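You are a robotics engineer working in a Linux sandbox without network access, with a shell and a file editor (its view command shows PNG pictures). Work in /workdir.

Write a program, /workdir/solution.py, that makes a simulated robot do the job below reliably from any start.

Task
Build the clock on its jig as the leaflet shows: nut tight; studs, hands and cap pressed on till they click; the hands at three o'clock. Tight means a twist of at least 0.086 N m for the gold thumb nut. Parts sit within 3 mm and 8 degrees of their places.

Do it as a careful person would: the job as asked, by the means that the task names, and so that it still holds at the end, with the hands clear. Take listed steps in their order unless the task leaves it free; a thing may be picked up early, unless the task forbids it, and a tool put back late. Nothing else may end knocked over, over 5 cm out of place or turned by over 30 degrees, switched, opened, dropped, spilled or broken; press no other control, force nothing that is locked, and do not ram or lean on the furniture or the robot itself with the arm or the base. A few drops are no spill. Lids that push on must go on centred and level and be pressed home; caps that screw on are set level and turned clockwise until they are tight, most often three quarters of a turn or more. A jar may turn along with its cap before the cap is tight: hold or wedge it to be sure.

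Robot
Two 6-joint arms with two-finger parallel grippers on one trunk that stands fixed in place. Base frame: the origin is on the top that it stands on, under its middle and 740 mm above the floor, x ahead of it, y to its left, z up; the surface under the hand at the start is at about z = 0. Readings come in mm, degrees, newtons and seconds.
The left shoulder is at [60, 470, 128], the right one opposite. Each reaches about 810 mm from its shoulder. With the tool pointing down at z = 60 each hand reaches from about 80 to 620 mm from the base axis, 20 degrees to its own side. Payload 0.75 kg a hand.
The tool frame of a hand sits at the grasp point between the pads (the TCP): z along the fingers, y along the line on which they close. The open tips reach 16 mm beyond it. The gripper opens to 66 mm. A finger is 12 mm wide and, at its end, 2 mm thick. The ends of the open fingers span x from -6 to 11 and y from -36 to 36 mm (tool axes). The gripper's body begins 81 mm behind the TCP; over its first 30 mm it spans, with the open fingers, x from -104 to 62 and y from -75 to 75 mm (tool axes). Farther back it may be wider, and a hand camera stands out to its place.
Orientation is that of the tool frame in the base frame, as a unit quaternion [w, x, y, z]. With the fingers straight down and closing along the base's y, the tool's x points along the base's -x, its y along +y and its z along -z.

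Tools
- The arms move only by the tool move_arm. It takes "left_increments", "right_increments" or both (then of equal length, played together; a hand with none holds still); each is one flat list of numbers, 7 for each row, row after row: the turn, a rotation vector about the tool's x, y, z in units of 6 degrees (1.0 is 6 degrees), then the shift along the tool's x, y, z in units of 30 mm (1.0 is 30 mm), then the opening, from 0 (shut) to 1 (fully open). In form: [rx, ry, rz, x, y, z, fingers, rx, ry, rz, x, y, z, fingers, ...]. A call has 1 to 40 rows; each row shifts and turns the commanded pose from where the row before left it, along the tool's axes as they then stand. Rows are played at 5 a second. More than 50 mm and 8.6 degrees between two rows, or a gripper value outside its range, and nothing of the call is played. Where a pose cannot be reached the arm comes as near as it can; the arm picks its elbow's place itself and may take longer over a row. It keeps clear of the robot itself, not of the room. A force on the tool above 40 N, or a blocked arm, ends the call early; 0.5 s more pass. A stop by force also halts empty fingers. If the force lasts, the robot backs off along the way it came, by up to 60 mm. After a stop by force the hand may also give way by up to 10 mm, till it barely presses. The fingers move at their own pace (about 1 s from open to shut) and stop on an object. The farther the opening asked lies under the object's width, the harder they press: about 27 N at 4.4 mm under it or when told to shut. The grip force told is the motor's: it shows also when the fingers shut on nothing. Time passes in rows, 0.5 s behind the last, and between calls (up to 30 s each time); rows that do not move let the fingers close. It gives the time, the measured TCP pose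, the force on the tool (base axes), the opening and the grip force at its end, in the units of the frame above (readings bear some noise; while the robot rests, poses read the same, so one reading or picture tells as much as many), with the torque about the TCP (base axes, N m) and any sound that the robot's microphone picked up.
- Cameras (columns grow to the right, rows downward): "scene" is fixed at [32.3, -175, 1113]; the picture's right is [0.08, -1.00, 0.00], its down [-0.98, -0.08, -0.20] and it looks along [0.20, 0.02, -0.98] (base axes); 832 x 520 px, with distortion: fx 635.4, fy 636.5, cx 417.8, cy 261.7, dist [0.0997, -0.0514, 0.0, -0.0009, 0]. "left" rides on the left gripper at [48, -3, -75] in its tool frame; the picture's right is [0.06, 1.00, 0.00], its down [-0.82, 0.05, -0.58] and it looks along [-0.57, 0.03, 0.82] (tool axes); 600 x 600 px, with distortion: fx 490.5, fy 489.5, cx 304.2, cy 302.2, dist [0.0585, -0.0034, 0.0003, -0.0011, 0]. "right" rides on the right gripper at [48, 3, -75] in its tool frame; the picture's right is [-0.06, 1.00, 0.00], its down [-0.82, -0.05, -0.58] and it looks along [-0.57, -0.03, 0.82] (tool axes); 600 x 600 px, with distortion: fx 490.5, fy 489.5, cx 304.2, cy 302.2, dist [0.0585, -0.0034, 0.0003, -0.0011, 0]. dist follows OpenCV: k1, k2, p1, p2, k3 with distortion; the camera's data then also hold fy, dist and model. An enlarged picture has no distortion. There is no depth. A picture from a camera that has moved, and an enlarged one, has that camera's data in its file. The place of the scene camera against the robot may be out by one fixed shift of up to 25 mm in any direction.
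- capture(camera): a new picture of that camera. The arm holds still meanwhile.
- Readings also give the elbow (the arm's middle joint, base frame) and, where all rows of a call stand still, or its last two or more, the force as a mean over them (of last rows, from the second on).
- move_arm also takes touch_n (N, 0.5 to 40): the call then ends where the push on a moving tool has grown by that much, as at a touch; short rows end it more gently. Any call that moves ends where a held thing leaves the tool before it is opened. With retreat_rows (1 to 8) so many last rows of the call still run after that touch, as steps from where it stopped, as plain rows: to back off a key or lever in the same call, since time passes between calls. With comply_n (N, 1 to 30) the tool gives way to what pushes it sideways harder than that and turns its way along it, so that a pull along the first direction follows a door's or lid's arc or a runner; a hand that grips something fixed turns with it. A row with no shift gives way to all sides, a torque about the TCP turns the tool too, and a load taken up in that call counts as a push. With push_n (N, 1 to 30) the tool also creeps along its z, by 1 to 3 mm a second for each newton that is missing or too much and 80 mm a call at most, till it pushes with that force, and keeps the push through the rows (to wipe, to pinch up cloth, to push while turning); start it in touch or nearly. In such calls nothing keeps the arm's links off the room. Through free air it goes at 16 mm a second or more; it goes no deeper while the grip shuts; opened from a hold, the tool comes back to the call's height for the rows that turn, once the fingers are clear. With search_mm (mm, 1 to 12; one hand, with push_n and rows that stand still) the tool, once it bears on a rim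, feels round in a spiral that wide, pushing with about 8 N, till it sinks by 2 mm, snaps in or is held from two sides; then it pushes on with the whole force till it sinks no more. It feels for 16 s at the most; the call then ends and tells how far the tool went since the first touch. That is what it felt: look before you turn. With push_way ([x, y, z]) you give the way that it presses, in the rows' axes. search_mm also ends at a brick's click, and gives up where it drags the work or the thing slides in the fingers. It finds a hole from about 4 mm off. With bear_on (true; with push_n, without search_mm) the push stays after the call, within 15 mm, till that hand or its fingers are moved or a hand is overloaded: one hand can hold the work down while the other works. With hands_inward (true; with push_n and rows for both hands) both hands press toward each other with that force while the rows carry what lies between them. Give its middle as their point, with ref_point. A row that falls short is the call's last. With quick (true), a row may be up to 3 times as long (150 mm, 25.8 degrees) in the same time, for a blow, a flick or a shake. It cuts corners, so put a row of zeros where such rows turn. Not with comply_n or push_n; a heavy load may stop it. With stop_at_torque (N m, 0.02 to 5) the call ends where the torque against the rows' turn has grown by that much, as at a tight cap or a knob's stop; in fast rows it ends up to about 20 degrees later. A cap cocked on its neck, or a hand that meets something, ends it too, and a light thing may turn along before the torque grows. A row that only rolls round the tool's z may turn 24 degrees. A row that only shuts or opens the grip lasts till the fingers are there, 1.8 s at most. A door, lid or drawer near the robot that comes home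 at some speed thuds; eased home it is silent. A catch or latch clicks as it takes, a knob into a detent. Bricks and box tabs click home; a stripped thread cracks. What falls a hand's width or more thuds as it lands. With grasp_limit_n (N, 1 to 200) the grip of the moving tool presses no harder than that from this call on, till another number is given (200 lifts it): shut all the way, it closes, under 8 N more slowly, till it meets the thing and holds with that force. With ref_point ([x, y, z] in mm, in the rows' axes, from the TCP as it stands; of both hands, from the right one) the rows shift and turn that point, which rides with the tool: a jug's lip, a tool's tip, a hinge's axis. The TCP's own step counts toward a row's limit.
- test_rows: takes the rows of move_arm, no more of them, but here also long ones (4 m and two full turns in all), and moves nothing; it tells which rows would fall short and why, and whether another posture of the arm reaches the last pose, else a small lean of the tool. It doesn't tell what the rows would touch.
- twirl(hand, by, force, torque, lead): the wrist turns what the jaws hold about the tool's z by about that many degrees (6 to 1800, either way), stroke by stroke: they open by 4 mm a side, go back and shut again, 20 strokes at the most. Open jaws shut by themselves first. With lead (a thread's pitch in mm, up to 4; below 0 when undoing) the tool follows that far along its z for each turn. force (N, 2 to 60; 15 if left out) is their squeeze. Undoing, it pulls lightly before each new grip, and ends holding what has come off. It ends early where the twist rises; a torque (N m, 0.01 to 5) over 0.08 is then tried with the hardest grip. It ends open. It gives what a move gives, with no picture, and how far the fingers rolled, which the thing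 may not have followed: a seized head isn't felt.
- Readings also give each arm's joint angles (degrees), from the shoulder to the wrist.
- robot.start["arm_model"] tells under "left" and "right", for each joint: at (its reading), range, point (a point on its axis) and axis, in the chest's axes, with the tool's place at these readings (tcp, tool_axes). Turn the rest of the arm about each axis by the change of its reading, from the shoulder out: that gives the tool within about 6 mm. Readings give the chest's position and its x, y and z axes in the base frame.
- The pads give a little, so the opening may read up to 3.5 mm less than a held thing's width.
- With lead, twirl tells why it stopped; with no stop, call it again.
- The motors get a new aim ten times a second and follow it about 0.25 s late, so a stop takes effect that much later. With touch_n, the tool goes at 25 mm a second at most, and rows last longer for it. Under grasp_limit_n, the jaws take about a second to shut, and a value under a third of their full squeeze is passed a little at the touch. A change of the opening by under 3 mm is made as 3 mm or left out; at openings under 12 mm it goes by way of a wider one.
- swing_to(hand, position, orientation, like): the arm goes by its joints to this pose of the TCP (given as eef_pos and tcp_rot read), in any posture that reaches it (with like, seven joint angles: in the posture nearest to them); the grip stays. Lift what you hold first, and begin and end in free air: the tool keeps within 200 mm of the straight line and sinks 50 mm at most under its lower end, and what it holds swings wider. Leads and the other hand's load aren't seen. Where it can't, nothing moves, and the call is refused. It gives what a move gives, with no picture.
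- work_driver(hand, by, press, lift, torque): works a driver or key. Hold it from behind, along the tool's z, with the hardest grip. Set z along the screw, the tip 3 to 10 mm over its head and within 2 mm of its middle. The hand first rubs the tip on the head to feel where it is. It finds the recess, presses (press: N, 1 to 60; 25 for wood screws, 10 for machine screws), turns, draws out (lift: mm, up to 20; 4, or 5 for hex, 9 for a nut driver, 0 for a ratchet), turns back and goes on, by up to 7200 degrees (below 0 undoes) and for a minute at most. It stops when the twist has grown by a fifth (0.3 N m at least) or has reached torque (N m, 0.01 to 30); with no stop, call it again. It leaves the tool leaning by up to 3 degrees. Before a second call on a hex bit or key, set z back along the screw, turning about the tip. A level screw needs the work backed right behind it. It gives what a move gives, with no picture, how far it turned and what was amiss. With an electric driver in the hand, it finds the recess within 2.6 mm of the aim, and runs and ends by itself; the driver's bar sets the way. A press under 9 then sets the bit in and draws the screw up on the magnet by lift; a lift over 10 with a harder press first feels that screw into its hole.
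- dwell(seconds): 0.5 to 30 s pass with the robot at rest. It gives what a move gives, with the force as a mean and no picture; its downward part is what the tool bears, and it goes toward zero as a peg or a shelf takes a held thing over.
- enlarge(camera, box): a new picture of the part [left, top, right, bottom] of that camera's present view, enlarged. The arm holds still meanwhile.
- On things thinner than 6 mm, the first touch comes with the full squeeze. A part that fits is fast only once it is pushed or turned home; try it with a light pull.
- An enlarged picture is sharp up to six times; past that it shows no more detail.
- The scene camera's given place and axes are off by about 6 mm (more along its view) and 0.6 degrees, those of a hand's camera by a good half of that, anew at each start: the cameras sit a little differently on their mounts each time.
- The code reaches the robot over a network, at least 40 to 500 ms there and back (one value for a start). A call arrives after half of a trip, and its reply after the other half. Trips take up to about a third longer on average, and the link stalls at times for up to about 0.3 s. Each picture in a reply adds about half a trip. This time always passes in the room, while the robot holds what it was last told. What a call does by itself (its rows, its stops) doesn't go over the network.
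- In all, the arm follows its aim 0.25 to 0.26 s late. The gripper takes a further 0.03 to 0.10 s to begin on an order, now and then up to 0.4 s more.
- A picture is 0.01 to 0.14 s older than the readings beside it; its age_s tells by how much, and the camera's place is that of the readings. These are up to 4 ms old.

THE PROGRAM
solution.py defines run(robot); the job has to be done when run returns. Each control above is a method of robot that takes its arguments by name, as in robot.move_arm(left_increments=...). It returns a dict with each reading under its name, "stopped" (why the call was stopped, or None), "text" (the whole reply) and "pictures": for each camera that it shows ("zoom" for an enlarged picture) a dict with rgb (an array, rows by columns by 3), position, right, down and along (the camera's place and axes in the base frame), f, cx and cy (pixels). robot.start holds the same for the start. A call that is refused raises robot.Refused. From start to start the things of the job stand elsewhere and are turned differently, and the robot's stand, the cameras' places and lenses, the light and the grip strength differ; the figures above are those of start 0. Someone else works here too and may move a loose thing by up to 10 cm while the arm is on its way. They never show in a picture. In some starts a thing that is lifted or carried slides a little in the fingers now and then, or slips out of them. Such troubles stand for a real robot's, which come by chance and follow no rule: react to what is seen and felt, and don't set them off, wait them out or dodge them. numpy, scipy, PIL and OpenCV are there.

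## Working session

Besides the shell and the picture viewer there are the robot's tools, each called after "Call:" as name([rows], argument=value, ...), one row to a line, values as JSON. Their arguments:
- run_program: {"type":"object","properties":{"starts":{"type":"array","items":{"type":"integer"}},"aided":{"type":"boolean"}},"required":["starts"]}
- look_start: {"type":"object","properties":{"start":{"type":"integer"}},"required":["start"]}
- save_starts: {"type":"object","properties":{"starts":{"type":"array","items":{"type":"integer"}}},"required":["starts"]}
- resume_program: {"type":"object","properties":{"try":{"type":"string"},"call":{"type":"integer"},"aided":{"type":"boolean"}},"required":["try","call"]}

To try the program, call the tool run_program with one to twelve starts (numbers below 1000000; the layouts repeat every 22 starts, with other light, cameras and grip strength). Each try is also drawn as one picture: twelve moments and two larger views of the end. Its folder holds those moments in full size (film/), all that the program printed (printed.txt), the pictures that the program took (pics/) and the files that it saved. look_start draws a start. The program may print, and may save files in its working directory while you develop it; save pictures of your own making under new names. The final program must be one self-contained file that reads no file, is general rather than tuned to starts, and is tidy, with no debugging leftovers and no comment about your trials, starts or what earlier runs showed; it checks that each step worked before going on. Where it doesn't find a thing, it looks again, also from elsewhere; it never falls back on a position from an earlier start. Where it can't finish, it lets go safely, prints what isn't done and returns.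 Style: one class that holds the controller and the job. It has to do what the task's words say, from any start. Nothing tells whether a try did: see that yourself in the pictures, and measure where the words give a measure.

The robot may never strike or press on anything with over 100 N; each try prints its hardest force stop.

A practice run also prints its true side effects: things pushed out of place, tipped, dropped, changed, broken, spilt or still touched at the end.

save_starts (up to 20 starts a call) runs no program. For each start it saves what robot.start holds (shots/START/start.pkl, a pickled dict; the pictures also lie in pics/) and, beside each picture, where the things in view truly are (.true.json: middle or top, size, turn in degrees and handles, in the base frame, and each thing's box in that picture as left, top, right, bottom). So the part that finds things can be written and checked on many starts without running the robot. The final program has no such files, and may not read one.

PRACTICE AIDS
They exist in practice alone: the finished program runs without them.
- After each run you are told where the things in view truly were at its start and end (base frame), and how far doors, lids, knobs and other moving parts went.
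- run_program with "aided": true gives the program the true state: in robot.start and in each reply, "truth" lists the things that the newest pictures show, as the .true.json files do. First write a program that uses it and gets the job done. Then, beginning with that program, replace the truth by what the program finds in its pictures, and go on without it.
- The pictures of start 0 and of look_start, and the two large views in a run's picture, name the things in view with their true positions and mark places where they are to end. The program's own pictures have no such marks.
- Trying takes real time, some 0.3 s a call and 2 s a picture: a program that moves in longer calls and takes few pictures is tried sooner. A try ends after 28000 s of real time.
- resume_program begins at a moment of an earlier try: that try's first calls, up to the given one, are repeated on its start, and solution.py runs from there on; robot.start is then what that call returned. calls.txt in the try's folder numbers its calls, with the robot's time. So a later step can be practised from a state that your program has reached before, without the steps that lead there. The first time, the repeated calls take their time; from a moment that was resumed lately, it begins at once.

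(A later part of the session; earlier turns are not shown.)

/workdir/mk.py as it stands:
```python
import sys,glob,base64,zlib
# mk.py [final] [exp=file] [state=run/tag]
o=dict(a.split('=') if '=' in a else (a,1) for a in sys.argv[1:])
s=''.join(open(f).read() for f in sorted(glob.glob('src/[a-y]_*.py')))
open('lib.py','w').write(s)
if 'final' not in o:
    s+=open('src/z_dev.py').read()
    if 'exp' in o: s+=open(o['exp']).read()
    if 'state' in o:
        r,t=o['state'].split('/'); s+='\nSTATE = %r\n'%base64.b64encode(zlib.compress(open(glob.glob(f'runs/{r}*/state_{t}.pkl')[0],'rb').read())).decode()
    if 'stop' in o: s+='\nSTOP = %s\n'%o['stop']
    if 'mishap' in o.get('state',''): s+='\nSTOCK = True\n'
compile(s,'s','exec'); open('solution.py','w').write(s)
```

```bash
cd /workdir && sed -n '/def thread_dial/,/def ground/p' src/e_job.py; cat src/z_dev.py
```

```text
    def thread_dial(self, arm, side):
        """Lowers the dial over the shaft as far as the hand can go, with its notch above the pin."""
        def over(height, angle):
            middle = self.where("movement")[:2, 3] + (rz(137 * tries) @ (1.5 * np.sqrt(max(tries - 1, 0)), 0, 0))[:2]
            return pose(self.where("jig")[:3, :3], (*middle, height)) @ self.tipped(side, angle, 0)

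        def sinks_to(height, angle):
            self.bring(arm, over(height, angle), 3, learn=0.5 * (height > 80))
            self.see_dial(arm)
            return self.carried(arm)[2, 3] < height + 6

        for tries in range(8):
            self.bring(arm, over(108, 5), 6 if tries else 20)
            self.see_dial(arm)
            if all(sinks_to(*stage) for stage in ((97, 5), (91, 5), (82, 5), (74, 5), (67, 6), (63, 6.3), (60, 6.7))):
                break
        for _ in range(2):
            if (abs(gap(self.carried(arm), over(59, 6.7)))[[2, 5]] > (3, 0.4)).any():
                sinks_to(59.5, 6.7)

    def dial_is_home(self):
        if not self.closer("dial"):
            raise Mishap("it is not on the jig")
        off = gap(self.where("dial"), raised(self.where("jig"), DIAL_Z))
        say('DIAL', off)
        if norm(off[:2]) > 8:
            raise Mishap("it is not on the shaft")
        return tilt_of(self.where("dial")) < 1.5 and abs(off[5]) < 2

    def turn_dial(self, arm, beyond):
        """Turns the notch onto the pin, with a corner of the shut fingers set into a stud's hole."""
        def corner(option, height, angle=0):
            hour, yaw, lean = option
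            return tool_at(apply(self.where("dial") @ pose(rz(angle)), hole_place(hour) + (0, 0, height)), yaw, lean) @ shift(x=-5)

        best = max(itertools.product((3, 6, 9), range(-180, 180, 30), [-40]),
                   key=lambda option: self.ease(arm, corner(option, 0)) - abs(wrap(option[1] + 30 * option[0] - 180)) / 40)
        say('plan turn', best)
        self.travel(arm, corner(best, 25), opening=0)
        for height in (10, 3, -4.5):
            self.see_work(arm, "dial")
            self.move(arm, corner(best, height), 3, learn=0.5 * (height > 0))
        angle = wrap(yaw_of(self.where("jig")) - yaw_of(self.where("dial")))
        self.move(arm, corner(best, -6, angle + np.sign(angle) * beyond), 0.7, learn=0)
        self.release(arm, 0)
        self.move(arm, raised(self.tool(arm), 20), 5, learn=0)

    def lay_dial(self):
        self.busy = "dial"
        if norm(self.where("dial")[:2, 3] - self.nest()[:2, 3]) > 8:
            arm, side, roll = self.plan_dial()
            if arm is self.left:
                self.travel(self.right, tool_at((330, -430, 170), 10))
            self.take_dial(arm, side, roll)
            self.thread_dial(arm, side)
            self.release(arm, 12)
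            for opening in (22, 38, OPEN):
                self.fingers(arm, opening)
            self.move(arm, shift(*rz(side) @ (45, 0, 0)) @ self.tool(arm), 7)
            self.park(arm)
        for beyond in (1.5, 2.5, 1, 3.5, None):
            self.believe("dial", raised(self.where("jig"), DIAL_Z), 2, 2, 3, 3, 3, 4)
            if self.dial_is_home():
                return
            if beyond:
                self.turn_dial(self.right, beyond)
                self.park(self.right)
        raise Mishap("its notch is not on the pin")

    # ------------------------------------------------------------------------------- small parts

    def place_of(self, part):
        return self.where(part.on) @ part.pose

    def ground(self, point):


# ======================================================================= development hooks
import sys, pickle, time, base64, zlib, traceback, inspect
np.set_printoptions(suppress=True, linewidth=220, precision=2)
DEV = SimpleNamespace(calls=0, log=[], fits=[], out=None, job=None)
def say(*a):
    print(DEV.calls, *a, file=DEV.out); DEV.out.flush()
def show(T):
    return '%s y%.1f t%.1f' % (T[:3, 3].round(1), yaw_of(T), tilt_of(T))
class Spy:
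    def __init__(s, robot):
        s._r = robot; s.start = robot.start; s.Refused = robot.Refused; s.keep('start', {}, robot.start)
    def keep(s, name, k, r):
        DEV.log.append((name, k, {a: ({c: {d: e for d, e in p.items() if d != 'rgb'} for c, p in b.items()} if a == 'pictures' else b) for a, b in r.items()}))
    def __getattr__(s, name):
        def call(**k):
            r = getattr(s._r, name)(**k); DEV.calls += 1; s.keep(name, k, r)
            extra = [l for l in r['text'].split('\n') if not l.startswith(('time_s', 'left_', 'right_', 'chest', 'right joints', 'left joints', 'hardest', 'stops so far'))]
            if name not in ('capture', 'enlarge') and (extra or r['stopped']): say('   !!', name, r['stopped'], extra)
            return r
        return call
_align = align
def align(view, shape, locate, prior):
    fit = _align(view, shape, locate, prior); DEV.fit = fit
    DEV.fits.append((getattr(view, 'call', DEV.calls), fit.at.astype(np.float16), fit.on_edge)); return fit
_new_view = new_view
def new_view(p):
    v = _new_view(p); v.call = DEV.calls; return v
def _wrap(name, after):
    f = getattr(ClockBuilder, name)
    def g(self, *a, **k):
        r = f(self, *a, **k); after(self, r, *a, **k); return r
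    setattr(ClockBuilder, name, g)
def _obs(self, r, view, name, *a, **k):
    DEV.log[view.call][2].setdefault('seen', {})[name] = inv(view.camera) @ self.where(name)
    f = DEV.fit; say('see', view.source, name, r, 'm%.2f n%d s%.1f' % (f.match, len(f.at), f.surprise), f.step.round(1), show(self.where(name)))
def _play(self, r, arm, path, *a, **k):
    who = [f.function for f in inspect.stack(0)[2:6] if f.function not in ('g', 'move')][:2]
    e = gap(self.reading(arm), links(path[-1], arm.side)[-1]); T = self.tool(arm)
    say('%.0fs' % self.reply['time_s'], '/'.join(who), arm.name[0], 'n%d' % len(path), 'tips', tips_of(T).round(1), 'err', e[:3].round(1), '%.1f' % norm(e[3:]), 'F', np.round(self.reply[arm.name + '_contact_force']).astype(int), 'w', self.width(arm),
        *(('q', self.angles(arm).round().astype(int), 'dq', path[-1] - self.angles(arm), 'lag', arm.lag[:, :3].ravel()) if VERBOSE else ()))
    DEV.log[-1][2]['dev'] = dict(side=arm.side, command=arm.command.copy(), q=self.angles(arm), aim=path[-1], free=k.get('free', True))
_wrap('observe', _obs); _wrap('play', _play)
_wrap('calibrate', lambda self, r, arm: say('lens', arm.name, gap(arm.lens, np.eye(4)), 'm%.2f' % DEV.fit.match, DEV.fit.step))
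_wrap('fingers', lambda self, r, arm, o, **k: say('fingers', o, '->', r, self.reply[arm.name + '_gripper_force']))
_cl = ClockBuilder.check_load
def check_load(self, arm, view):
    DEV.log[-1][2]['load'] = (DEV.held, arm.load.pose.copy(), arm.lens, self.width(arm)); _cl(self, arm, view)
ClockBuilder.check_load = check_load
_at = ClockBuilder.attempt
def attempt(self, name, *a):
    DEV.held = name; DEV.n = getattr(DEV, 'n', 0) + 1
    if DEV.n > STOP: raise KeyError('stop')
    _at(self, name, *a)
ClockBuilder.attempt = attempt
def _load(self, r, arm, view):
    T = self.carried(arm); tr = DEV.log[-1][2].get('truth')
    if tr:
        tr = tr['things'] if isinstance(tr, dict) else tr
        t = min(tr, key=lambda t: norm(t['centre'] - T[:3, 3]))
        say('  TRUE', t['name'], (t['centre'] - T[:3, 3]).round(1), 'tilt', t['tilt'], '%.0f' % tilt_of(T), 'yaw %.0f' % wrap(t['yaw'] - yaw_of(T)))
_wrap('check_load', _load)
def mark(self, tag):
    if tag == 'mishap': tag += str(DEV.calls)
    d = {k: v for k, v in self.__dict__.items() if k not in ('robot', 'reply', 'scene', 'steps')}
    d['scene_pic'] = DEV.scene_pic
    for a in ('left', 'right'): d[a] = SimpleNamespace(**{**vars(d[a]), 'load': None})
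    pickle.dump(d, open('state_%s.pkl' % tag, 'wb')); say('MARK', tag, 'cpu %.0f' % time.process_time())
    pickle.dump((DEV.log, DEV.fits), open('log.pkl', 'wb'))
def restore(robot, blob):
    self = ClockBuilder.__new__(ClockBuilder); self.__dict__.update(pickle.loads(zlib.decompress(base64.b64decode(blob))))
    self.robot, self.reply = robot, robot.start; DEV.scene_pic = self.__dict__.pop('scene_pic')
    self.scene = self.scene_view({**DEV.scene_pic, 'rgb': np.zeros((520, 832, 3), np.uint8)})
    return self
def run(robot):
    DEV.out = open('out.txt', 'w'); robot = Spy(robot)
    try:
        if STATE: self = restore(robot, STATE)
        else:
            DEV.scene_pic = DEV.log[0][2]['pictures']['scene']; self = ClockBuilder(robot)
        DEV.job = self
        main(self); mark(self, 'end')
    except Exception as e:
        say(traceback.format_exc()); print(repr(e)[:200], [f.name for f in traceback.extract_tb(e.__traceback__) if f.name != 'g'][3:])
        if DEV.job: mark(DEV.job, 'fail')
    finally:
        pickle.dump((DEV.log, DEV.fits), open('log.pkl', 'wb'))
def main(self):
    if self.built:
        done = len(self.built); saved = [(p, p.placed) for p in self.parts]; steps = self.steps()
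        for p in self.parts: p.placed = False
        for _ in range(done): next(steps)
        for p, was in saved: p.placed = was
        self.steps = lambda: steps; DEV.n = done
        if STOCK: self.take_stock()
    self.build()
STOP = 99; STOCK = False; STATE = None; VERBOSE = False
```

```bash
cd /workdir && cat src/b_shapes.py src/c_vision.py
```

```text
# ------------------------------------------------------------------------------------- outlines
# An outline is an array of edge points.  A row holds the place, the edge's direction, and the mix of
# red, green and blue that grows from the edge's left to its right (zeros where either may be).
# A shape is a function that gives a thing's outline as seen from an eye in the thing's own frame.

ANY = np.zeros(3)
DARK = np.ones(3) / 3
LIGHT = -DARK
BLACK = np.array([0.0, 0.3, 0.7])
NOT_BLUE = np.array([-0.9, 0.0, 1.0])
BLUE = np.array([0.9, 0.0, -0.4])
GOLD = np.array([-0.55, 0.0, 0.7])
WHITE = np.array([-1.1, 0.0, 0.6])
RED = np.array([-0.5, 0.7, 0.0])
WOOD = np.array([-0.5, 0.0, 0.8])

JIG_Z = 8.0
NEST_Z = 26.0           # floor of the jig's nest
NEST_WALL = 7.0
POST_Z = 44.0           # tops of the jig's posts
DIAL_Z = 46.0           # the dial's underside on the jig
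POSTS = [rz(60 * k) @ (80.5, 0, 0) for k in range(6)]
PIN = np.array([85.0, 0, 0])
STAND_Z = 40.0          # the dial's underside on its stand
DIAL_R, DIAL_H, HOLE_RING = 88.0, 6.0, 67.0
CASE_H, THREAD_TOP, SHAFT_TOP = 16.0, 38.0, 61.0
MAT_Z = 11.0
TIGHT = 0.086           # N m

# The thin white rings of the dial's pattern: middle, half axes, turn, third harmonic in per cent.
RINGS = [(-38.98, -0.45, 10.44, 15.51, 169.8, -1.0, 1.4), (-19.08, 37.35, 8.28, 10.56, 101.4, -0.8, -2.1),
         (-13.47, -37.18, 9.80, 11.72, 26.4, -0.4, -0.1), (-0.06, -1.99, 13.35, 17.95, 43.4, 0.2, -0.5),
         (21.94, 29.34, 12.20, 13.03, 48.2, 0.0, 0.1), (28.84, -32.03, 9.76, 12.88, 93.7, -1.1, 1.8)]


def kind(radius, side, height, colour, grip, entry, free=2.2, clicks=True, bore=0.0, blade=(), peg=0.0):
    """A small round part.  Its frame lies in the middle of its underside (a stud's peg is below that), side is
    the height of its upright wall, and a blade is given by (length, half width) along x.  The finger tips hold it at
    the height grip.  It meets its shaft or hole at the height entry above its home, and may be let go below free."""
    return SimpleNamespace(**locals())


KINDS = {
    "rubber washer": kind(13.0, 4.0, 4.0, BLACK, -1.5, 45, 7, False, bore=4.3),
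    "steel washer": kind(14.5, 1.6, 1.6, ANY, -2.2, 35, 7, False, bore=4.3),
    "nut": kind(12.0, 9.6, 10.0, GOLD, 2.5, 33.5, 6.2, False, bore=4.3),
    "gold stud": kind(8.9, 9.2, 12.0, GOLD, 3.5, 5, peg=5.0),
    "pearl stud": kind(6.5, 9.3, 12.0, WHITE, 3.5, 5, peg=5.0),
    "hour hand": kind(7.5, 8.1, 8.1, RED, 2.3, 22, bore=2.5, blade=((9, 3.95), (30.9, 5.66), (44.4, 0.6))),
    "minute hand": kind(7.5, 8.1, 8.1, WHITE, 2.3, 13.5, bore=1.75, blade=((9, 3.65), (43.3, 4.1), (62.4, 0.6))),
    "cap": kind(6.0, 8.7, 10.0, NOT_BLUE, 2.8, 5),
}

LEAFLET = [("movement", 1), ("rubber washer", 1), ("dial", 1), ("steel washer", 1), ("nut", 1), ("gold stud", 4),
           ("pearl stud", 8), ("hour hand", 1), ("minute hand", 1), ("cap", 1)]

# The big things: the heights and turns at which they are sought, and how far they reach from their middles.
THINGS = {"dial": SimpleNamespace(heights=[STAND_Z], yaws=range(0, 360, 5), radius=105),
          "jig": SimpleNamespace(heights=[0], yaws=range(-30, 31, 2), radius=125),
          "mat": SimpleNamespace(heights=[0], yaws=range(-39, 40, 3), radius=170),
          "movement": SimpleNamespace(heights=[0, 35], yaws=range(0, 90, 6), radius=70)}
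LOOKOUTS = [(130, -230), (300, -380), (400, -460)]      # places for the right hand, mirrored for the left one

# The places of the kit's mat, from its middle.
PEGS = [(30, 72, 20), (30, 18, 20)]
POCKETS = [("rubber washer", PEGS[0], 0), ("steel washer", PEGS[1], 0), ("nut", (30, -34, MAT_Z), 0),
           ("hour hand", (85, 72, MAT_Z), -90), ("minute hand", (115, -72, MAT_Z), 90), ("cap", (60, -78, MAT_Z), 0)]
POCKETS += [("pearl stud", (x, y, MAT_Z), 0) for x in (-23, -69, -115) for y in (72, 24, -24, -72)]


def line(a, b, count, colour=ANY):
    a, b = np.asarray(a, float), np.asarray(b, float)
    along = (np.arange(count)[:, None] + 0.5) / count
    return np.c_[a + along * (b - a), np.tile(np.r_[(b - a) / norm(b - a), colour], (count, 1))]


def arc(centre, radius, count, colour=ANY, start=0.0, end=360.0):
    angle = np.radians(start + (end - start) * (np.arange(count) + 0.5) / count)
    cos, sin, zero = np.cos(angle), np.sin(angle), np.zeros(count)
    return np.c_[centre + radius * np.c_[cos, sin, zero], -sin, cos, zero, np.tile(colour, (count, 1))]


def moved(T, outline):
    return np.c_[apply(T, outline[:, :3]), outline[:, 3:6] @ T[:3, :3].T, outline[:, 6:]]


def placed(T, shape):
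    return lambda eye: moved(T, shape(apply(inv(T), eye)))


def joined(shapes):
    return lambda eye: np.vstack([shape(eye) for shape in shapes])


def drum(eye, radius, low, high, colour, count=12, centre=np.zeros(3), far=True, near=True):
    """Outline of an upright cylinder: its sides, the far rim of its top and the near rim of its foot."""
    towards, out = heading(eye - centre), max(norm((eye - centre)[:2]), 1.001 * radius)
    half = np.degrees(np.arccos(radius / out))
    foot, top = centre + (0, 0, low), centre + (0, 0, high)
    left, right = (rz(towards + angle) @ (radius, 0, 0) for angle in (half, -half))
    on_side = round(count / 3 * min(2.5 * np.sqrt(out ** 2 - radius ** 2) / norm(eye - top), 1))
    on_foot = round(count * half / 90)
    parts = [line(foot + left, top + left, on_side, colour), line(top + right, foot + right, on_side, colour)]
    if far:
        parts.append(arc(top, radius, 2 * count - on_foot, colour, towards + half, towards + 360 - half))
    if near:
        parts.append(arc(foot, radius, on_foot, colour, towards - half, towards + half))
    return np.vstack(parts)


def slab(eye, half_x, half_y, low, high, colour, count, rounding=0.0, near=True):
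    """Outline of a flat box with rounded edges."""
    sides = []
    for k in range(4):
        R = rz(90 * k)
        out, along = (half_y, half_x) if k % 2 else (half_x, half_y)
        x, _, z = R.T @ eye
        axis = np.array([out - rounding, 0, low + rounding if x > out else high - rounding])
        edge = axis + rounding * np.array([z - axis[2], 0, axis[0] - x]) / np.hypot(x - axis[0], z - axis[2])
        if near or x <= out:
            sides.append(line(R @ (edge + (0, 4 - along, 0)), R @ (edge + (0, along - 4, 0)), count, colour))
    return np.vstack(sides)


def not_behind(outline, eye, centre, radius):
    """The points of an outline that a level disc doesn't hide."""
    points = outline[:, :3]
    part = (centre[2] - points[:, 2]) / (eye[2] - points[:, 2])
    crossing = points + part[:, None] * (eye - points)
    return outline[(part < 0) | (norm((crossing - centre)[:, :2], axis=1) > radius)]


def covered(shape, discs):
    """A shape without what level discs, each given by its centre and radius, hide of it."""
    def rest(eye):
        outline = shape(eye)
        for centre, radius in discs:
            outline = not_behind(outline, eye, centre, radius)
        return outline

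    return rest


def finger_outline(width):
    parts = []
    for side in (1, -1):
        mirror = np.array([1, side, 1])
        outer, near, far = (np.array([x, width / 2 + y, TIP]) for x, y in ((5, 1.86), (5, -0.1), (-5, -0.1)))
        back, flank = np.array([0.198, 0.444, -1]), np.array([-0.363, 0.102, -1])
        for a, b, count in ((outer + 28 * back, outer + back, 24), (near - (1, 0, 0), far + (1, 0, 0), 10),
                            (far + flank, far + 40 * flank, 24)):
            parts.append(line(a * mirror, b * mirror, count, side * DARK))
    return np.vstack(parts)


def finger_corners(width, side, backs=(0, 62)):
    return np.array([(x + slope * back, side * (width / 2 + y + rise * back), TIP - back) for back in backs
                     for x, slope in ((5.5, 0.198), (-5.5, -0.363)) for y, rise in ((-0.1, 0.102), (1.9, 0.444))])


def lowest(T, width):
    """Height of the lowest point of the fingers."""
    return min(apply(T, finger_corners(width, side))[:, 2].min() for side in (1, -1))


def jig_shape(eye):
    parts = [slab(eye, 95.3, 95.3, 0, 7, WOOD, 28), drum(eye, 2.2, POST_Z + 4, POST_Z + 9.2, RED, 9, PIN, near=False)]
    parts += [arc(rz(90 * k) @ (82.5, 82.5, 8), 3.9, 12, -WOOD) for k in range(4)]
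    parts += [arc(post + (0, 0, POST_Z + 0.3), 6.9, 12) for post in POSTS[1:]]
    return np.vstack(parts)


def shaft_shape(eye, above=CASE_H):
    """The movement's stepped shaft from a height up."""
    steps = ((3.9, CASE_H, THREAD_TOP - 1, GOLD), (2.5, THREAD_TOP + 1, 46, LIGHT), (1.7, 48, 54, GOLD), (1, 56, 60, ANY))
    return np.vstack([drum(eye, radius, max(low, above), high, colour, 18, far=False, near=low == above)
                      for radius, low, high, colour in steps if high > above + 2])


def movement_shape(eye, near=True):
    """The hanger points along x."""
    return np.vstack([slab(eye, 28, 28, 0, CASE_H, DARK, 16, 2.5, near), shaft_shape(eye)])


def nested_shape(eye):
    return movement_shape(eye, near=False)


MOVEMENT_HULLS = [np.array(list(itertools.product((-29, 29), (-29, 29), (0, CASE_H)))),
                  np.array(list(itertools.product((28, 55), (-12, 12), (0, 2))))]


def hole_place(hour):
    return rz(-30 * hour) @ (HOLE_RING, 0, DIAL_H)


def ring_outline(ring, scale, colour, count=24):
    x, y, a, b, angle, cos3, sin3 = ring

    def at(t):
        size = scale * (1 + (cos3 * np.cos(3 * t) + sin3 * np.sin(3 * t)) / 100)
        return np.c_[a * size * np.cos(t), b * size * np.sin(t), 0 * t] @ rz(angle).T + (x, y, DIAL_H)

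    around = np.arange(count) * 2 * np.pi / count
    ahead = at(around + 1e-4) - at(around)
    return np.c_[at(around), ahead / norm(ahead, axis=1)[:, None], np.tile(colour, (count, 1))]


DIAL_FACE = np.vstack(
    [arc(np.array([0, 0, DIAL_H]), DIAL_R, 160, DARK, 3, 357), line((81, 3.3, DIAL_H), (88, 3.3, DIAL_H), 3, DARK),
     line((88, -3.3, DIAL_H), (81, -3.3, DIAL_H), 3, DARK)]
    + [arc(hole_place(hour), 3.18 if hour % 3 else 4.4, 12, LIGHT) for hour in range(12)]
    + [ring_outline(ring, scale, colour) for ring in RINGS for scale, colour in ((1.06, LIGHT), (0.94, DARK))])


def dial_shape(eye):
    """The notch, at twelve o'clock, points along x."""
    return DIAL_FACE


def part_shape(name, count=18):
    part = KINDS[name]

    def shape(eye):
        outline = drum(eye, part.radius, 0, part.side, part.colour, count)
        if name == "gold stud":     # its wall mirrors what is around it, but its dome stays bright
            return np.vstack([outline, arc((0, 0, part.side), part.radius, count, GOLD, heading(eye) - 75, heading(eye) + 75)])
        if not part.blade:
            return outline
        corners = [(x, -y, 1) for x, y in part.blade] + [(x, y, 1) for x, y in part.blade[::-1]]
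        blade = np.vstack([line(corners[k], corners[k + 1], count // 2, part.colour) for k in (0, 1, 3, 4)])
        return np.vstack([outline[(outline[:, 0] < 6) | (outline[:, 2] > 0)], arc((0, 0, part.height), part.bore, 10, -part.colour),
                          not_behind(blade, eye, (0, 0, part.height), part.radius + 1)])

    return shape


def part_hulls(name):
    """Sets of points whose hulls cover a part."""
    part = KINDS[name]
    hub = np.vstack([arc(np.array([0, 0, z]), part.radius + 0.5, 12)[:, :3] for z in (0, part.height)])
    return [hub] + [np.array([(x, side * y, 1) for x, y in ((0, 3), *part.blade) for side in (1, -1)])] * bool(part.blade)


def mat_shape(eye):
    return slab(eye, 145, 100, 0, MAT_Z, BLUE, 30)


# ------------------------------------------------------------------------------------- pictures

def new_view(picture):
    left, _, right = np.linalg.svd(np.array([picture["right"], picture["down"], picture["along"]], float).T)
    image = cv2.GaussianBlur(picture["rgb"].astype(np.float32), (0, 0), 0.9)
    return SimpleNamespace(
        image=image * (170 / max(np.percentile(image, 95), 85)), camera=pose(left @ right, picture["position"]),
        focal=np.array([picture["f"], picture.get("fy", picture["f"])]), centre=np.array([picture["cx"], picture["cy"]]),
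        lens=np.array(picture.get("dist", np.zeros(5)), float), hidden=np.zeros(image.shape[:2], np.uint8))


def pixels(view, points):
    """Where points, given in the camera's frame, show."""
    depth = np.maximum(points[..., 2], 1)
    x, y = points[..., 0] / depth, points[..., 1] / depth
    k1, k2, p1, p2 = view.lens[:4]
    r2 = np.minimum(x * x + y * y, 1)
    k = 1 + k1 * r2 + k2 * r2 * r2
    return np.stack([x * k + 2 * p1 * x * y + p2 * (r2 + 2 * x * x),
                     y * k + p1 * (r2 + 2 * y * y) + 2 * p2 * x * y], -1) * view.focal + view.centre


def sample(image, at):
    at = at.astype(np.float32)
    return cv2.remap(image, at[..., 0], at[..., 1], cv2.INTER_LINEAR, borderMode=cv2.BORDER_REPLICATE)


def in_sight(view, at):
    inside = (at > 3).all(1) & (at < np.array(view.hidden.shape[::-1]) - 4).all(1)
    return inside & (sample(view.hidden, at[None])[0] == 0)


def hide(view, points, margin=5):
    """Leaves the hull of some points, given in the camera's frame, out of all later fits."""
    hull = cv2.convexHull(np.round(np.clip(pixels(view, points), -5000, 5000)).astype(np.int32))
    cv2.fillPoly(view.hidden, [hull], 255)
    cv2.polylines(view.hidden, [hull], True, 255, 2 * margin)


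def from_above(view, low, high, grain):
    """The view as a camera in the same place would have it that looks straight down on the bench
    between the corners low and high, with grain mm to a pixel."""
    eye = view.camera[:3, 3]
    x, y = np.meshgrid(np.arange(high[0], low[0], -grain), np.arange(high[1], low[1], -grain), indexing="ij")
    at = pixels(view, apply(inv(view.camera), np.stack([x, y, 0 * x], -1)))
    outside = ((at < 1) | (at > np.array(view.hidden.shape[::-1]) - 2)).any(2)
    return SimpleNamespace(
        image=sample(view.image, at), camera=pose(rz(-90) @ rx(180), eye), focal=np.full(2, eye[2] / grain),
        centre=np.array([high[1] - eye[1], high[0] - eye[0]]) / grain, lens=np.zeros(5),
        hidden=np.maximum(sample(view.hidden, at), 255 * outside.astype(np.uint8)))


def drawn(view, T, outline):
    """Pixels and normals of an outline whose frame is at T in the camera's frame."""
    at = pixels(view, apply(T, outline[:, :3]))
    along = pixels(view, apply(T, outline[:, :3] + 0.05 * outline[:, 3:6])) - at
    return at, along[:, ::-1] * (-1, 1) / (norm(along, axis=1)[:, None] + 1e-12)


def pixel_rates(view, locate, x, outline):
    """How the outline's pixels change with each element of x: points by 2 by elements."""
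    at = [pixels(view, apply(locate(x + step), outline[:, :3])) for step in np.vstack([0 * x, 1e-3 * np.eye(len(x))])]
    return np.stack(at[1:] - at[0], -1) / 1e-3


def slopes(view, stride):
    """The colour gradients of a view at a coarser grain, evened out in strength."""
    image = cv2.GaussianBlur(view.image, (0, 0), 0.6 * stride)[::stride, ::stride]
    slope = np.concatenate([cv2.Sobel(image, -1, 1, 0), cv2.Sobel(image, -1, 0, 1)], 2) / 8
    slope /= np.sqrt((slope ** 2).sum(2, keepdims=True) / 3 + 16)
    return (slope * (view.hidden[::stride, ::stride, None] == 0)).astype(np.float32)


def match_map(slope, at, normals, colours, reach):
    """How well an outline matches at every shift of up to reach pixels."""
    at = np.round(at).astype(int)
    use = (at >= -reach).all(1) & (at < np.array(slope.shape[1::-1]) + reach).all(1)
    if not use.any():
        return np.zeros((2 * reach + 1, 2 * reach + 1), np.float32)
    at, weights = at[use], (normals[use, :, None] * colours[use, None]).reshape(-1, 6)
    low, high = at.min(0), at.max(0) + 1
    stamp = np.zeros((high[1] - low[1], high[0] - low[0], 6), np.float32)
    np.add.at(stamp, (at[:, 1] - low[1], at[:, 0] - low[0]), weights)
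    area = np.zeros((stamp.shape[0] + 2 * reach, stamp.shape[1] + 2 * reach, 6), np.float32)
    first = np.maximum(low - reach, 0)
    piece = slope[first[1]:high[1] + reach, first[0]:high[0] + reach]
    x, y = first - low + reach
    area[y:y + piece.shape[0], x:x + piece.shape[1]] = piece
    return sum(cv2.matchTemplate(area[..., k:k + 3].copy(), stamp[..., k:k + 3].copy(), cv2.TM_CCORR) for k in (0, 3))


def rough_steps(view, shape, locate, prior, most=3):
    """The likeliest steps within the prior, by a search over shifts and the main other changes of the outline."""
    zero = np.zeros(len(prior))
    outline = shape(inv(locate(zero))[:3, 3])
    seen = in_sight(view, drawn(view, locate(zero), outline)[0])
    if seen.sum() < 8 or not outline[:, 6:].any():
        return [], 8
    root = np.linalg.cholesky(prior)
    rates = pixel_rates(view, locate, zero, outline[seen]) @ root
    common = rates.mean(0)
    reach = 3 * np.linalg.svd(common)[1][0]
    if reach < 5:
        return [], 5
    to_step = np.linalg.pinv(common, 1e-3)
    rest = (rates @ (np.eye(len(prior)) - to_step @ common)).reshape(-1, len(prior)) / np.sqrt(seen.sum())
    _, sizes, modes = np.linalg.svd(rest, full_matrices=False)
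    stride = 3 if reach > 40 else 2
    slope, reach = slopes(view, stride), int(min(reach, 150) / stride) + 1
    counts = [min(int(size / stride * 1.5 + 0.3), limit) for size, limit in zip(sizes, (4, 2, 1))]
    found = []
    for amounts in itertools.product(*(np.arange(-n, n + 1) * 2.5 / (n + 0.5) for n in counts)):
        step = np.array(amounts) @ modes[:3]
        scores = match_map(slope, *(a / b for a, b in zip(drawn(view, locate(root @ step), outline), (stride, 1))),
                           outline[:, 6:], reach)
        _, score, _, where = cv2.minMaxLoc(scores)
        found.append((score, root @ (step + to_step @ (np.array(where) - reach) * stride)))
    found.sort(key=lambda entry: -entry[0])
    return [step for _, step in found[:most]], 2 * stride + 1


def edge_offsets(view, at, normals, colours, reach):
    """How far along its normal the nearest fitting edge lies from each point, and whether there is one."""
    pitch = max(0.5, reach / 12)
    way = np.arange(-reach - 2 * pitch, reach + 2.1 * pitch, pitch)
    across = at[:, None] + normals[:, None] * way[:, None]
    profile = sum(sample(view.image, across + side * normals[:, None, ::-1] * (1, -1)) for side in (-1.5, 0, 1.5)) / 3
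    slope = (profile[:, 2:] - profile[:, :-2]) / (2 * pitch)
    strength = np.where(colours.any(1)[:, None], (slope * colours[:, None]).sum(2), np.sqrt((slope ** 2).mean(2)))
    before, here, after, way = strength[:, :-2], strength[:, 1:-1], strength[:, 2:], way[2:-2]
    peaks = (here >= before) & (here > after) & (here > 1.8)
    best = np.argmax(peaks * np.sqrt(np.abs(here)) * np.exp(-0.5 * (way / reach) ** 2), 1)
    pick = np.arange(len(at)), best
    fine = 0.5 * (before - after)[pick] / np.minimum((before - 2 * here + after)[pick], -1e-6)
    return way[best] + pitch * np.clip(fine, -1, 1), peaks[pick]


def refine(view, shape, locate, prior, step, reach):
    """Draws the outline onto the nearest edges.  The share of its points that end on one is the fit's match."""
    stiffness = inv(prior)
    for reach in (reach, reach, 0.7 * reach, 3, 2.5, 2.5):
        outline = shape(inv(locate(step))[:3, 3])
        at, normals = drawn(view, locate(step), outline)
        seen = in_sight(view, at)
        offsets, found = edge_offsets(view, at, normals, outline[:, 6:], reach)
        rates = np.einsum("pi,pik->pk", normals, pixel_rates(view, locate, step, outline))
        change = np.zeros(len(step))
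        for width in (reach, reach / 2, reach / 2.5):
            weights = (found & seen) / (1 + ((offsets - rates @ change) / width) ** 2) ** 2
            information = rates.T @ (rates * weights[:, None]) + stiffness
            change = np.linalg.solve(information, rates.T @ (weights * offsets) - stiffness @ step)
        step = step + change
    on_edge = found & seen & (abs(offsets - rates @ change) < 1.2)
    return SimpleNamespace(step=step, covariance=inv(information), match=on_edge.sum() / max(seen.sum(), 16),
                           surprise=np.sqrt(step @ stiffness @ step), at=at[seen], on_edge=on_edge[seen])


def align(view, shape, locate, prior):
    """Fits a shape to a view.  locate(step) is its pose in the camera's frame, prior the step's covariance."""
    steps, reach = rough_steps(view, shape, locate, prior)
    return max((refine(view, shape, locate, prior, step, reach) for step in [np.zeros(len(prior))] + steps),
               key=lambda fit: fit.on_edge.sum() - fit.surprise ** 2 / 2)


def fit_pose(view, shape, guess, prior):
    """Fits a shape near a guessed pose, in the frame in which the view's camera is given."""
    to_camera = inv(view.camera)
    fit = align(view, shape, lambda step: to_camera @ nudge(guess, step), prior)
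    fit.pose = nudge(guess, fit.step)
    return fit


def scan(view, shape, height, low, high, yaws, grain, doubt=0, most=4, lying=np.eye(4)):
    """Fits of the likeliest places of a shape anywhere between the corners low and high, the best first."""
    above = from_above(view, np.subtract(low, 60 * grain), np.add(high, 60 * grain), grain)
    slope, to_camera = slopes(above, 1), inv(above.camera)
    middle, half = np.r_[np.add(low, high) / 2, height], np.subtract(high, low) / 2
    pitch = grain * (1 - height / above.camera[2, 3])
    reach = int(max(half) / pitch)
    way = (reach - np.arange(2 * reach + 1)) * pitch
    maps = []
    for yaw in yaws:
        T = to_camera @ pose(rz(yaw), middle) @ lying
        outline = shape(inv(T)[:3, 3])
        maps.append(match_map(slope, *drawn(above, T, outline), outline[:, 6:], reach))
    scores, turns = np.max(maps, 0) * np.outer(abs(way) <= half[0], abs(way) <= half[1]), np.argmax(maps, 0)
    fits = []
    for _ in range(most):
        _, score, _, (column, row) = cv2.minMaxLoc(scores)
        cv2.circle(scores, (column, row), 10, 0, -1)
        guess = pose(rz(yaws[turns[row, column]]), middle + (way[row], way[column], 0)) @ lying
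        fits.append(fit_pose(view, shape, guess, spread(grain, grain, doubt, 0, 0, 4 * (len(yaws) > 1))))
        fits[-1].score = score / len(outline)
    return sorted(fits, key=lambda fit: -fit.match * fit.score)
```

Call:
run_program(starts=[41,33,0], aided=true)

```text
start 41: the program ran to its end; ended at 582 s after 349 calls; force stops 0; side effects: none; picture: runs/029_start41/film.png
truly, at the start (base frame, mm): clock movement middle [481.0, 102.0, 30.0], turned 28.0 degrees; poured dial middle [221.0, 7.0, 43.0], turned -38.0 degrees; rubber washer middle [349.0, -348.0, 22.0], turned 76.0 degrees; steel washer middle [336.0, -401.0, 21.0], turned 76.0 degrees; gold thumb nut middle [323.0, -451.0, 16.0], turned 76.0 degrees; gold stud middle [218.0, -464.0, 14.0], turned 76.0 degrees; gold stud middle [274.0, -429.0, 14.0], turned 76.0 degrees; gold stud middle [196.0, -360.0, 14.0], turned 76.0 degrees; gold stud middle [185.0, -406.0, 14.0], turned 76.0 degrees; pearl stud middle [208.0, -313.0, 14.0], turned 76.0 degrees; pearl stud middle [241.0, -371.0, 14.0], turned 76.0 degrees; pearl stud middle [173.0, -453.0, 14.0], turned 76.0 degrees; pearl stud middle [297.0, -335.0, 14.0], turned 76.0 degrees; pearl stud middle [229.0, -417.0, 14.0], turned 76.0 degrees; pearl stud middle [262.0, -475.0, 14.0], turned 76.0 degrees; pearl stud middle [286.0, -382.0, 14.0], turned 76.0 degrees
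truly, at the end (base frame, mm): clock movement middle [311.0, -185.0, 57.0], turned -90.0 degrees; poured dial middle [298.0, -185.0, 49.0], turned -90.0 degrees; rubber washer middle [298.0, -185.0, 44.0], turned 106.0 degrees; steel washer middle [298.0, -185.0, 53.0], turned 109.0 degrees; gold thumb nut middle [298.0, -185.0, 59.0], turned 72.0 degrees; gold stud middle [218.0, -464.0, 14.0], turned 76.0 degrees; gold stud middle [365.0, -185.0, 55.0], turned 151.0 degrees; gold stud middle [196.0, -360.0, 14.0], turned 76.0 degrees; gold stud middle [185.0, -406.0, 14.0], turned 76.0 degrees; pearl stud middle [208.0, -313.0, 14.0], turned 76.0 degrees; pearl stud middle [241.0, -371.0, 14.0], turned 76.0 degrees; pearl stud middle [173.0, -453.0, 14.0], turned 76.0 degrees; pearl stud middle [297.0, -335.0, 14.0], turned 76.0 degrees; pearl stud middle [229.0, -417.0, 14.0], turned 76.0 degrees; pearl stud middle [262.0, -475.0, 14.0], turned 76.0 degrees; pearl stud middle [286.0, -382.0, 14.0], turned 76.0 degrees
KeyError('stop') ['attempt']

start 33: the program ran to its end; ended at 571 s after 325 calls; force stops 0; side effects: none; picture: runs/029_start33/film.png
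truly, at the start (base frame, mm): clock movement middle [432.0, 55.0, 30.0], turned -33.0 degrees; poured dial middle [198.0, -64.0, 43.0], turned -75.0 degrees; rubber washer middle [339.0, -352.0, 22.0], turned 99.0 degrees; steel washer middle [348.0, -406.0, 21.0], turned 99.0 degrees; gold thumb nut middle [356.0, -457.0, 16.0], turned 99.0 degrees; gold stud middle [264.0, -510.0, 14.0], turned 99.0 degrees; gold stud middle [302.0, -456.0, 14.0], turned 99.0 degrees; gold stud middle [204.0, -423.0, 14.0], turned 99.0 degrees; gold stud middle [211.0, -470.0, 14.0], turned 99.0 degrees; pearl stud middle [196.0, -376.0, 14.0], turned 99.0 degrees; pearl stud middle [249.0, -416.0, 14.0], turned 99.0 degrees; pearl stud middle [219.0, -518.0, 14.0], turned 99.0 degrees; pearl stud middle [287.0, -361.0, 14.0], turned 99.0 degrees; pearl stud middle [257.0, -463.0, 14.0], turned 99.0 degrees; pearl stud middle [310.0, -503.0, 14.0], turned 99.0 degrees; pearl stud middle [294.0, -408.0, 14.0], turned 99.0 degrees
truly, at the end (base frame, mm): clock movement middle [361.0, -185.0, 57.0], turned -90.0 degrees; poured dial middle [348.0, -185.0, 49.0], turned -90.0 degrees; steel washer middle [348.0, -185.0, 53.0], turned 128.0 degrees; gold thumb nut middle [348.0, -185.0, 59.0], turned 57.0 degrees; gold stud middle [264.0, -510.0, 14.0], turned 99.0 degrees; gold stud middle [415.0, -186.0, 55.0], turned -171.0 degrees; gold stud middle [204.0, -423.0, 14.0], turned 99.0 degrees; gold stud middle [211.0, -470.0, 14.0], turned 99.0 degrees; pearl stud middle [196.0, -376.0, 14.0], turned 99.0 degrees; pearl stud middle [249.0, -416.0, 14.0], turned 99.0 degrees; pearl stud middle [219.0, -518.0, 14.0], turned 99.0 degrees; pearl stud middle [287.0, -361.0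, 14.0], turned 99.0 degrees; pearl stud middle [257.0, -463.0, 14.0], turned 99.0 degrees; pearl stud middle [310.0, -503.0, 14.0], turned 99.0 degrees; pearl stud middle [294.0, -408.0, 14.0], turned 99.0 degrees; pearl stud middle [241.0, -368.0, 14.0], turned 99.0 degrees
nut: it is not where it was
KeyError('stop') ['attempt']

start 0: the program ran to its end; ended at 500 s after 330 calls; force stops 0; side effects: none; picture: runs/029_start0/film.png
truly, at the start (base frame, mm): clock movement middle [436.0, 119.0, 30.0], turned -3.0 degrees; poured dial middle [261.0, -19.0, 43.0], turned -41.0 degrees; rubber washer middle [340.0, -316.0, 22.0], turned 98.0 degrees; steel washer middle [347.0, -369.0, 21.0], turned 98.0 degrees; gold thumb nut middle [354.0, -421.0, 16.0], turned 98.0 degrees; gold stud middle [261.0, -472.0, 14.0], turned 98.0 degrees; gold stud middle [300.0, -418.0, 14.0], turned 98.0 degrees; gold stud middle [203.0, -383.0, 14.0], turned 98.0 degrees; gold stud middle [209.0, -430.0, 14.0], turned 98.0 degrees; pearl stud middle [196.0, -335.0, 14.0], turned 98.0 degrees; pearl stud middle [248.0, -376.0, 14.0], turned 98.0 degrees; pearl stud middle [216.0, -478.0, 14.0], turned 98.0 degrees; pearl stud middle [288.0, -323.0, 14.0], turned 98.0 degrees; pearl stud middle [255.0, -424.0, 14.0], turned 98.0 degrees; pearl stud middle [307.0, -465.0, 14.0], turned 98.0 degrees; pearl stud middle [294.0, -370.0, 14.0], turned 98.0 degrees
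truly, at the end (base frame, mm): clock movement middle [311.0, -185.0, 57.0], turned -90.0 degrees; poured dial middle [297.0, -186.0, 49.0], turned -90.0 degrees; steel washer middle [297.0, -186.0, 53.0], turned 126.0 degrees; gold thumb nut middle [298.0, -185.0, 59.0], turned 97.0 degrees; gold stud middle [261.0, -472.0, 14.0], turned 98.0 degrees; gold stud middle [364.0, -185.0, 55.0], turned 173.0 degrees; gold stud middle [203.0, -383.0, 14.0], turned 98.0 degrees; gold stud middle [209.0, -430.0, 14.0], turned 98.0 degrees; pearl stud middle [196.0, -335.0, 14.0], turned 98.0 degrees; pearl stud middle [248.0, -376.0, 14.0], turned 98.0 degrees; pearl stud middle [287.0, -323.0, 14.0], turned 98.0 degrees; pearl stud middle [242.0, -329.0, 14.0], turned 98.0 degrees; short hour hand middle [397.0, -327.0, 15.0], turned -82.0 degrees; long minute hand middle [440.0, -420.0, 15.0], turned 8.0 degrees; black end cap middle [390.0, -460.0, 16.0], turned 98.0 degrees; blue tile middle [298.0, 370.0, 5.0], turned 88.0 degrees
KeyError('stop') ['attempt']
```

```bash
cd /workdir && cat o.sh; for s in 41 33 0; do echo == $s; ./o.sh 029_start$s | grep -E "plan|NEST|DIAL|LEFT|PRESSED|MISHAP|SLID|WIDER|False|!!|candidate" | cut -c1-200; done; python3 mk.py
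```

```text
#!/bin/bash
# o.sh run [from] [to]
awk -v a=${2:-0} -v b=${3:-99999} '($1+0>=a && $1+0<=b) || $1 !~ /^[0-9]+$/' runs/$1*/out.txt | sed 's/  */ /g; s/\[ /[/g; s/ \]/]/g' | cut -c1-220
== 41
40 plan left 30 -35 18.09921161834602
54 see left jig False m0.38 n13 s0.4 [1.3 0.6 0.1 -0. 0.2 0.2] [303.7 -189.2 0.] y-0.2 t0.0
74 !! move_arm stopped in row 3 (left hand): it sank and bears again, or is held from two sides; the commanded pose is now the measured one ['the left tool went since the first touch: [-1.0, -0.7, -10
83 NEST [-1.11 1.81 -0.68 1.86 0.3 -0.07]
83 plan rubber washer [25. 0. 21.6 51.6]
111 LEFT rubber washer [] m0.58 [0.1 0.1 -0.2 -0. 0. 0.]
111 plan right (165, 90) 29
146 DIAL [-1.7 0.1 -0.42 0.13 -0.04 -0.16]
146 plan steel washer [24.8 0. 12.9 42.9]
173 LEFT steel washer [] m0.74 [0.3 -0.2 0.5 -0. 0. 0.]
173 plan nut [24.9 0. 17.9 47.9]
201 LEFT nut [] m0.73 [0.3 -0.2 4.2 0. 0. 0.]
326 LEFT nut [] m0.60 [0.3 0.1 -0.2 0. 0. 0.]
326 plan gold stud [23.7 0. 24.5 99.5]
345 !! move_arm None ['heard: snap']
349 LEFT gold stud ['snap'] m0.68 [0. -0.1 0.2 0. 0. -0.]
== 33
40 plan right 20 -20 23.0
66 NEST [-0.27 -0.47 -1.85 0.04 -0.35 -0.02]
66 plan rubber washer [24.9 0. 23.1 53.1]
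95 LEFT rubber washer [] m0.60 [0.2 0.1 -0. -0. 0. 0.]
95 plan right (195, 90) 29
130 DIAL [-1.67 -0.19 -0.66 0.28 0. -0.25]
130 plan steel washer [24.8 0. 13. 43.]
156 LEFT steel washer [] m0.79 [0.3 -0.2 0.9 -0. 0. 0.]
156 plan nut [25. 0. 18.1 48.1]
158 MISHAP nut it is not where it was
163 candidate [353. -425. 11.] m0.85 s0.90
163 plan nut [23.8 0. 68.8 53.8]
189 LEFT nut [] m0.77 [0.4 -0.1 4.8 0. 0. 0.]
303 LEFT nut [] m0.59 [0. -0. -0.7 0. 0. 0.]
303 plan gold stud [23.5 0. 19.1 109.1]
321 !! move_arm None ['heard: snap']
325 LEFT gold stud ['snap'] m0.65 [0.1 -0.2 0.5 0. 0. -0.]
== 0
40 plan right 60 -35 21.5
66 NEST [-1.73 1.03 -0.42 1.21 1.12 0.01]
66 plan rubber washer [24.8 0. 13.9 43.9]
95 LEFT rubber washer [] m0.48 [-0.1 0.1 -0.5 -0. -0. -0.]
95 plan right (165, 90) 29
130 DIAL [-1.67 -0.46 0.04 0.07 0.13 0.28]
130 plan steel washer [25. 0. 19.2 49.2]
157 LEFT steel washer [] m0.59 [-0. 0.2 1.8 0. -0. -0.]
157 plan nut [24.9 0. 24.2 54.2]
181 LEFT nut [] m0.65 [0.3 0. 5. -0. 0. 0.]
301 LEFT nut [] m0.62 [0.2 0.2 -0.4 -0. 0. 0.]
301 plan gold stud [23.7 0. 27. 102.]
326 !! move_arm None ['heard: snap']
330 LEFT gold stud ['snap'] m0.65 [0.1 -0.1 0. 0. 0. -0.]
```

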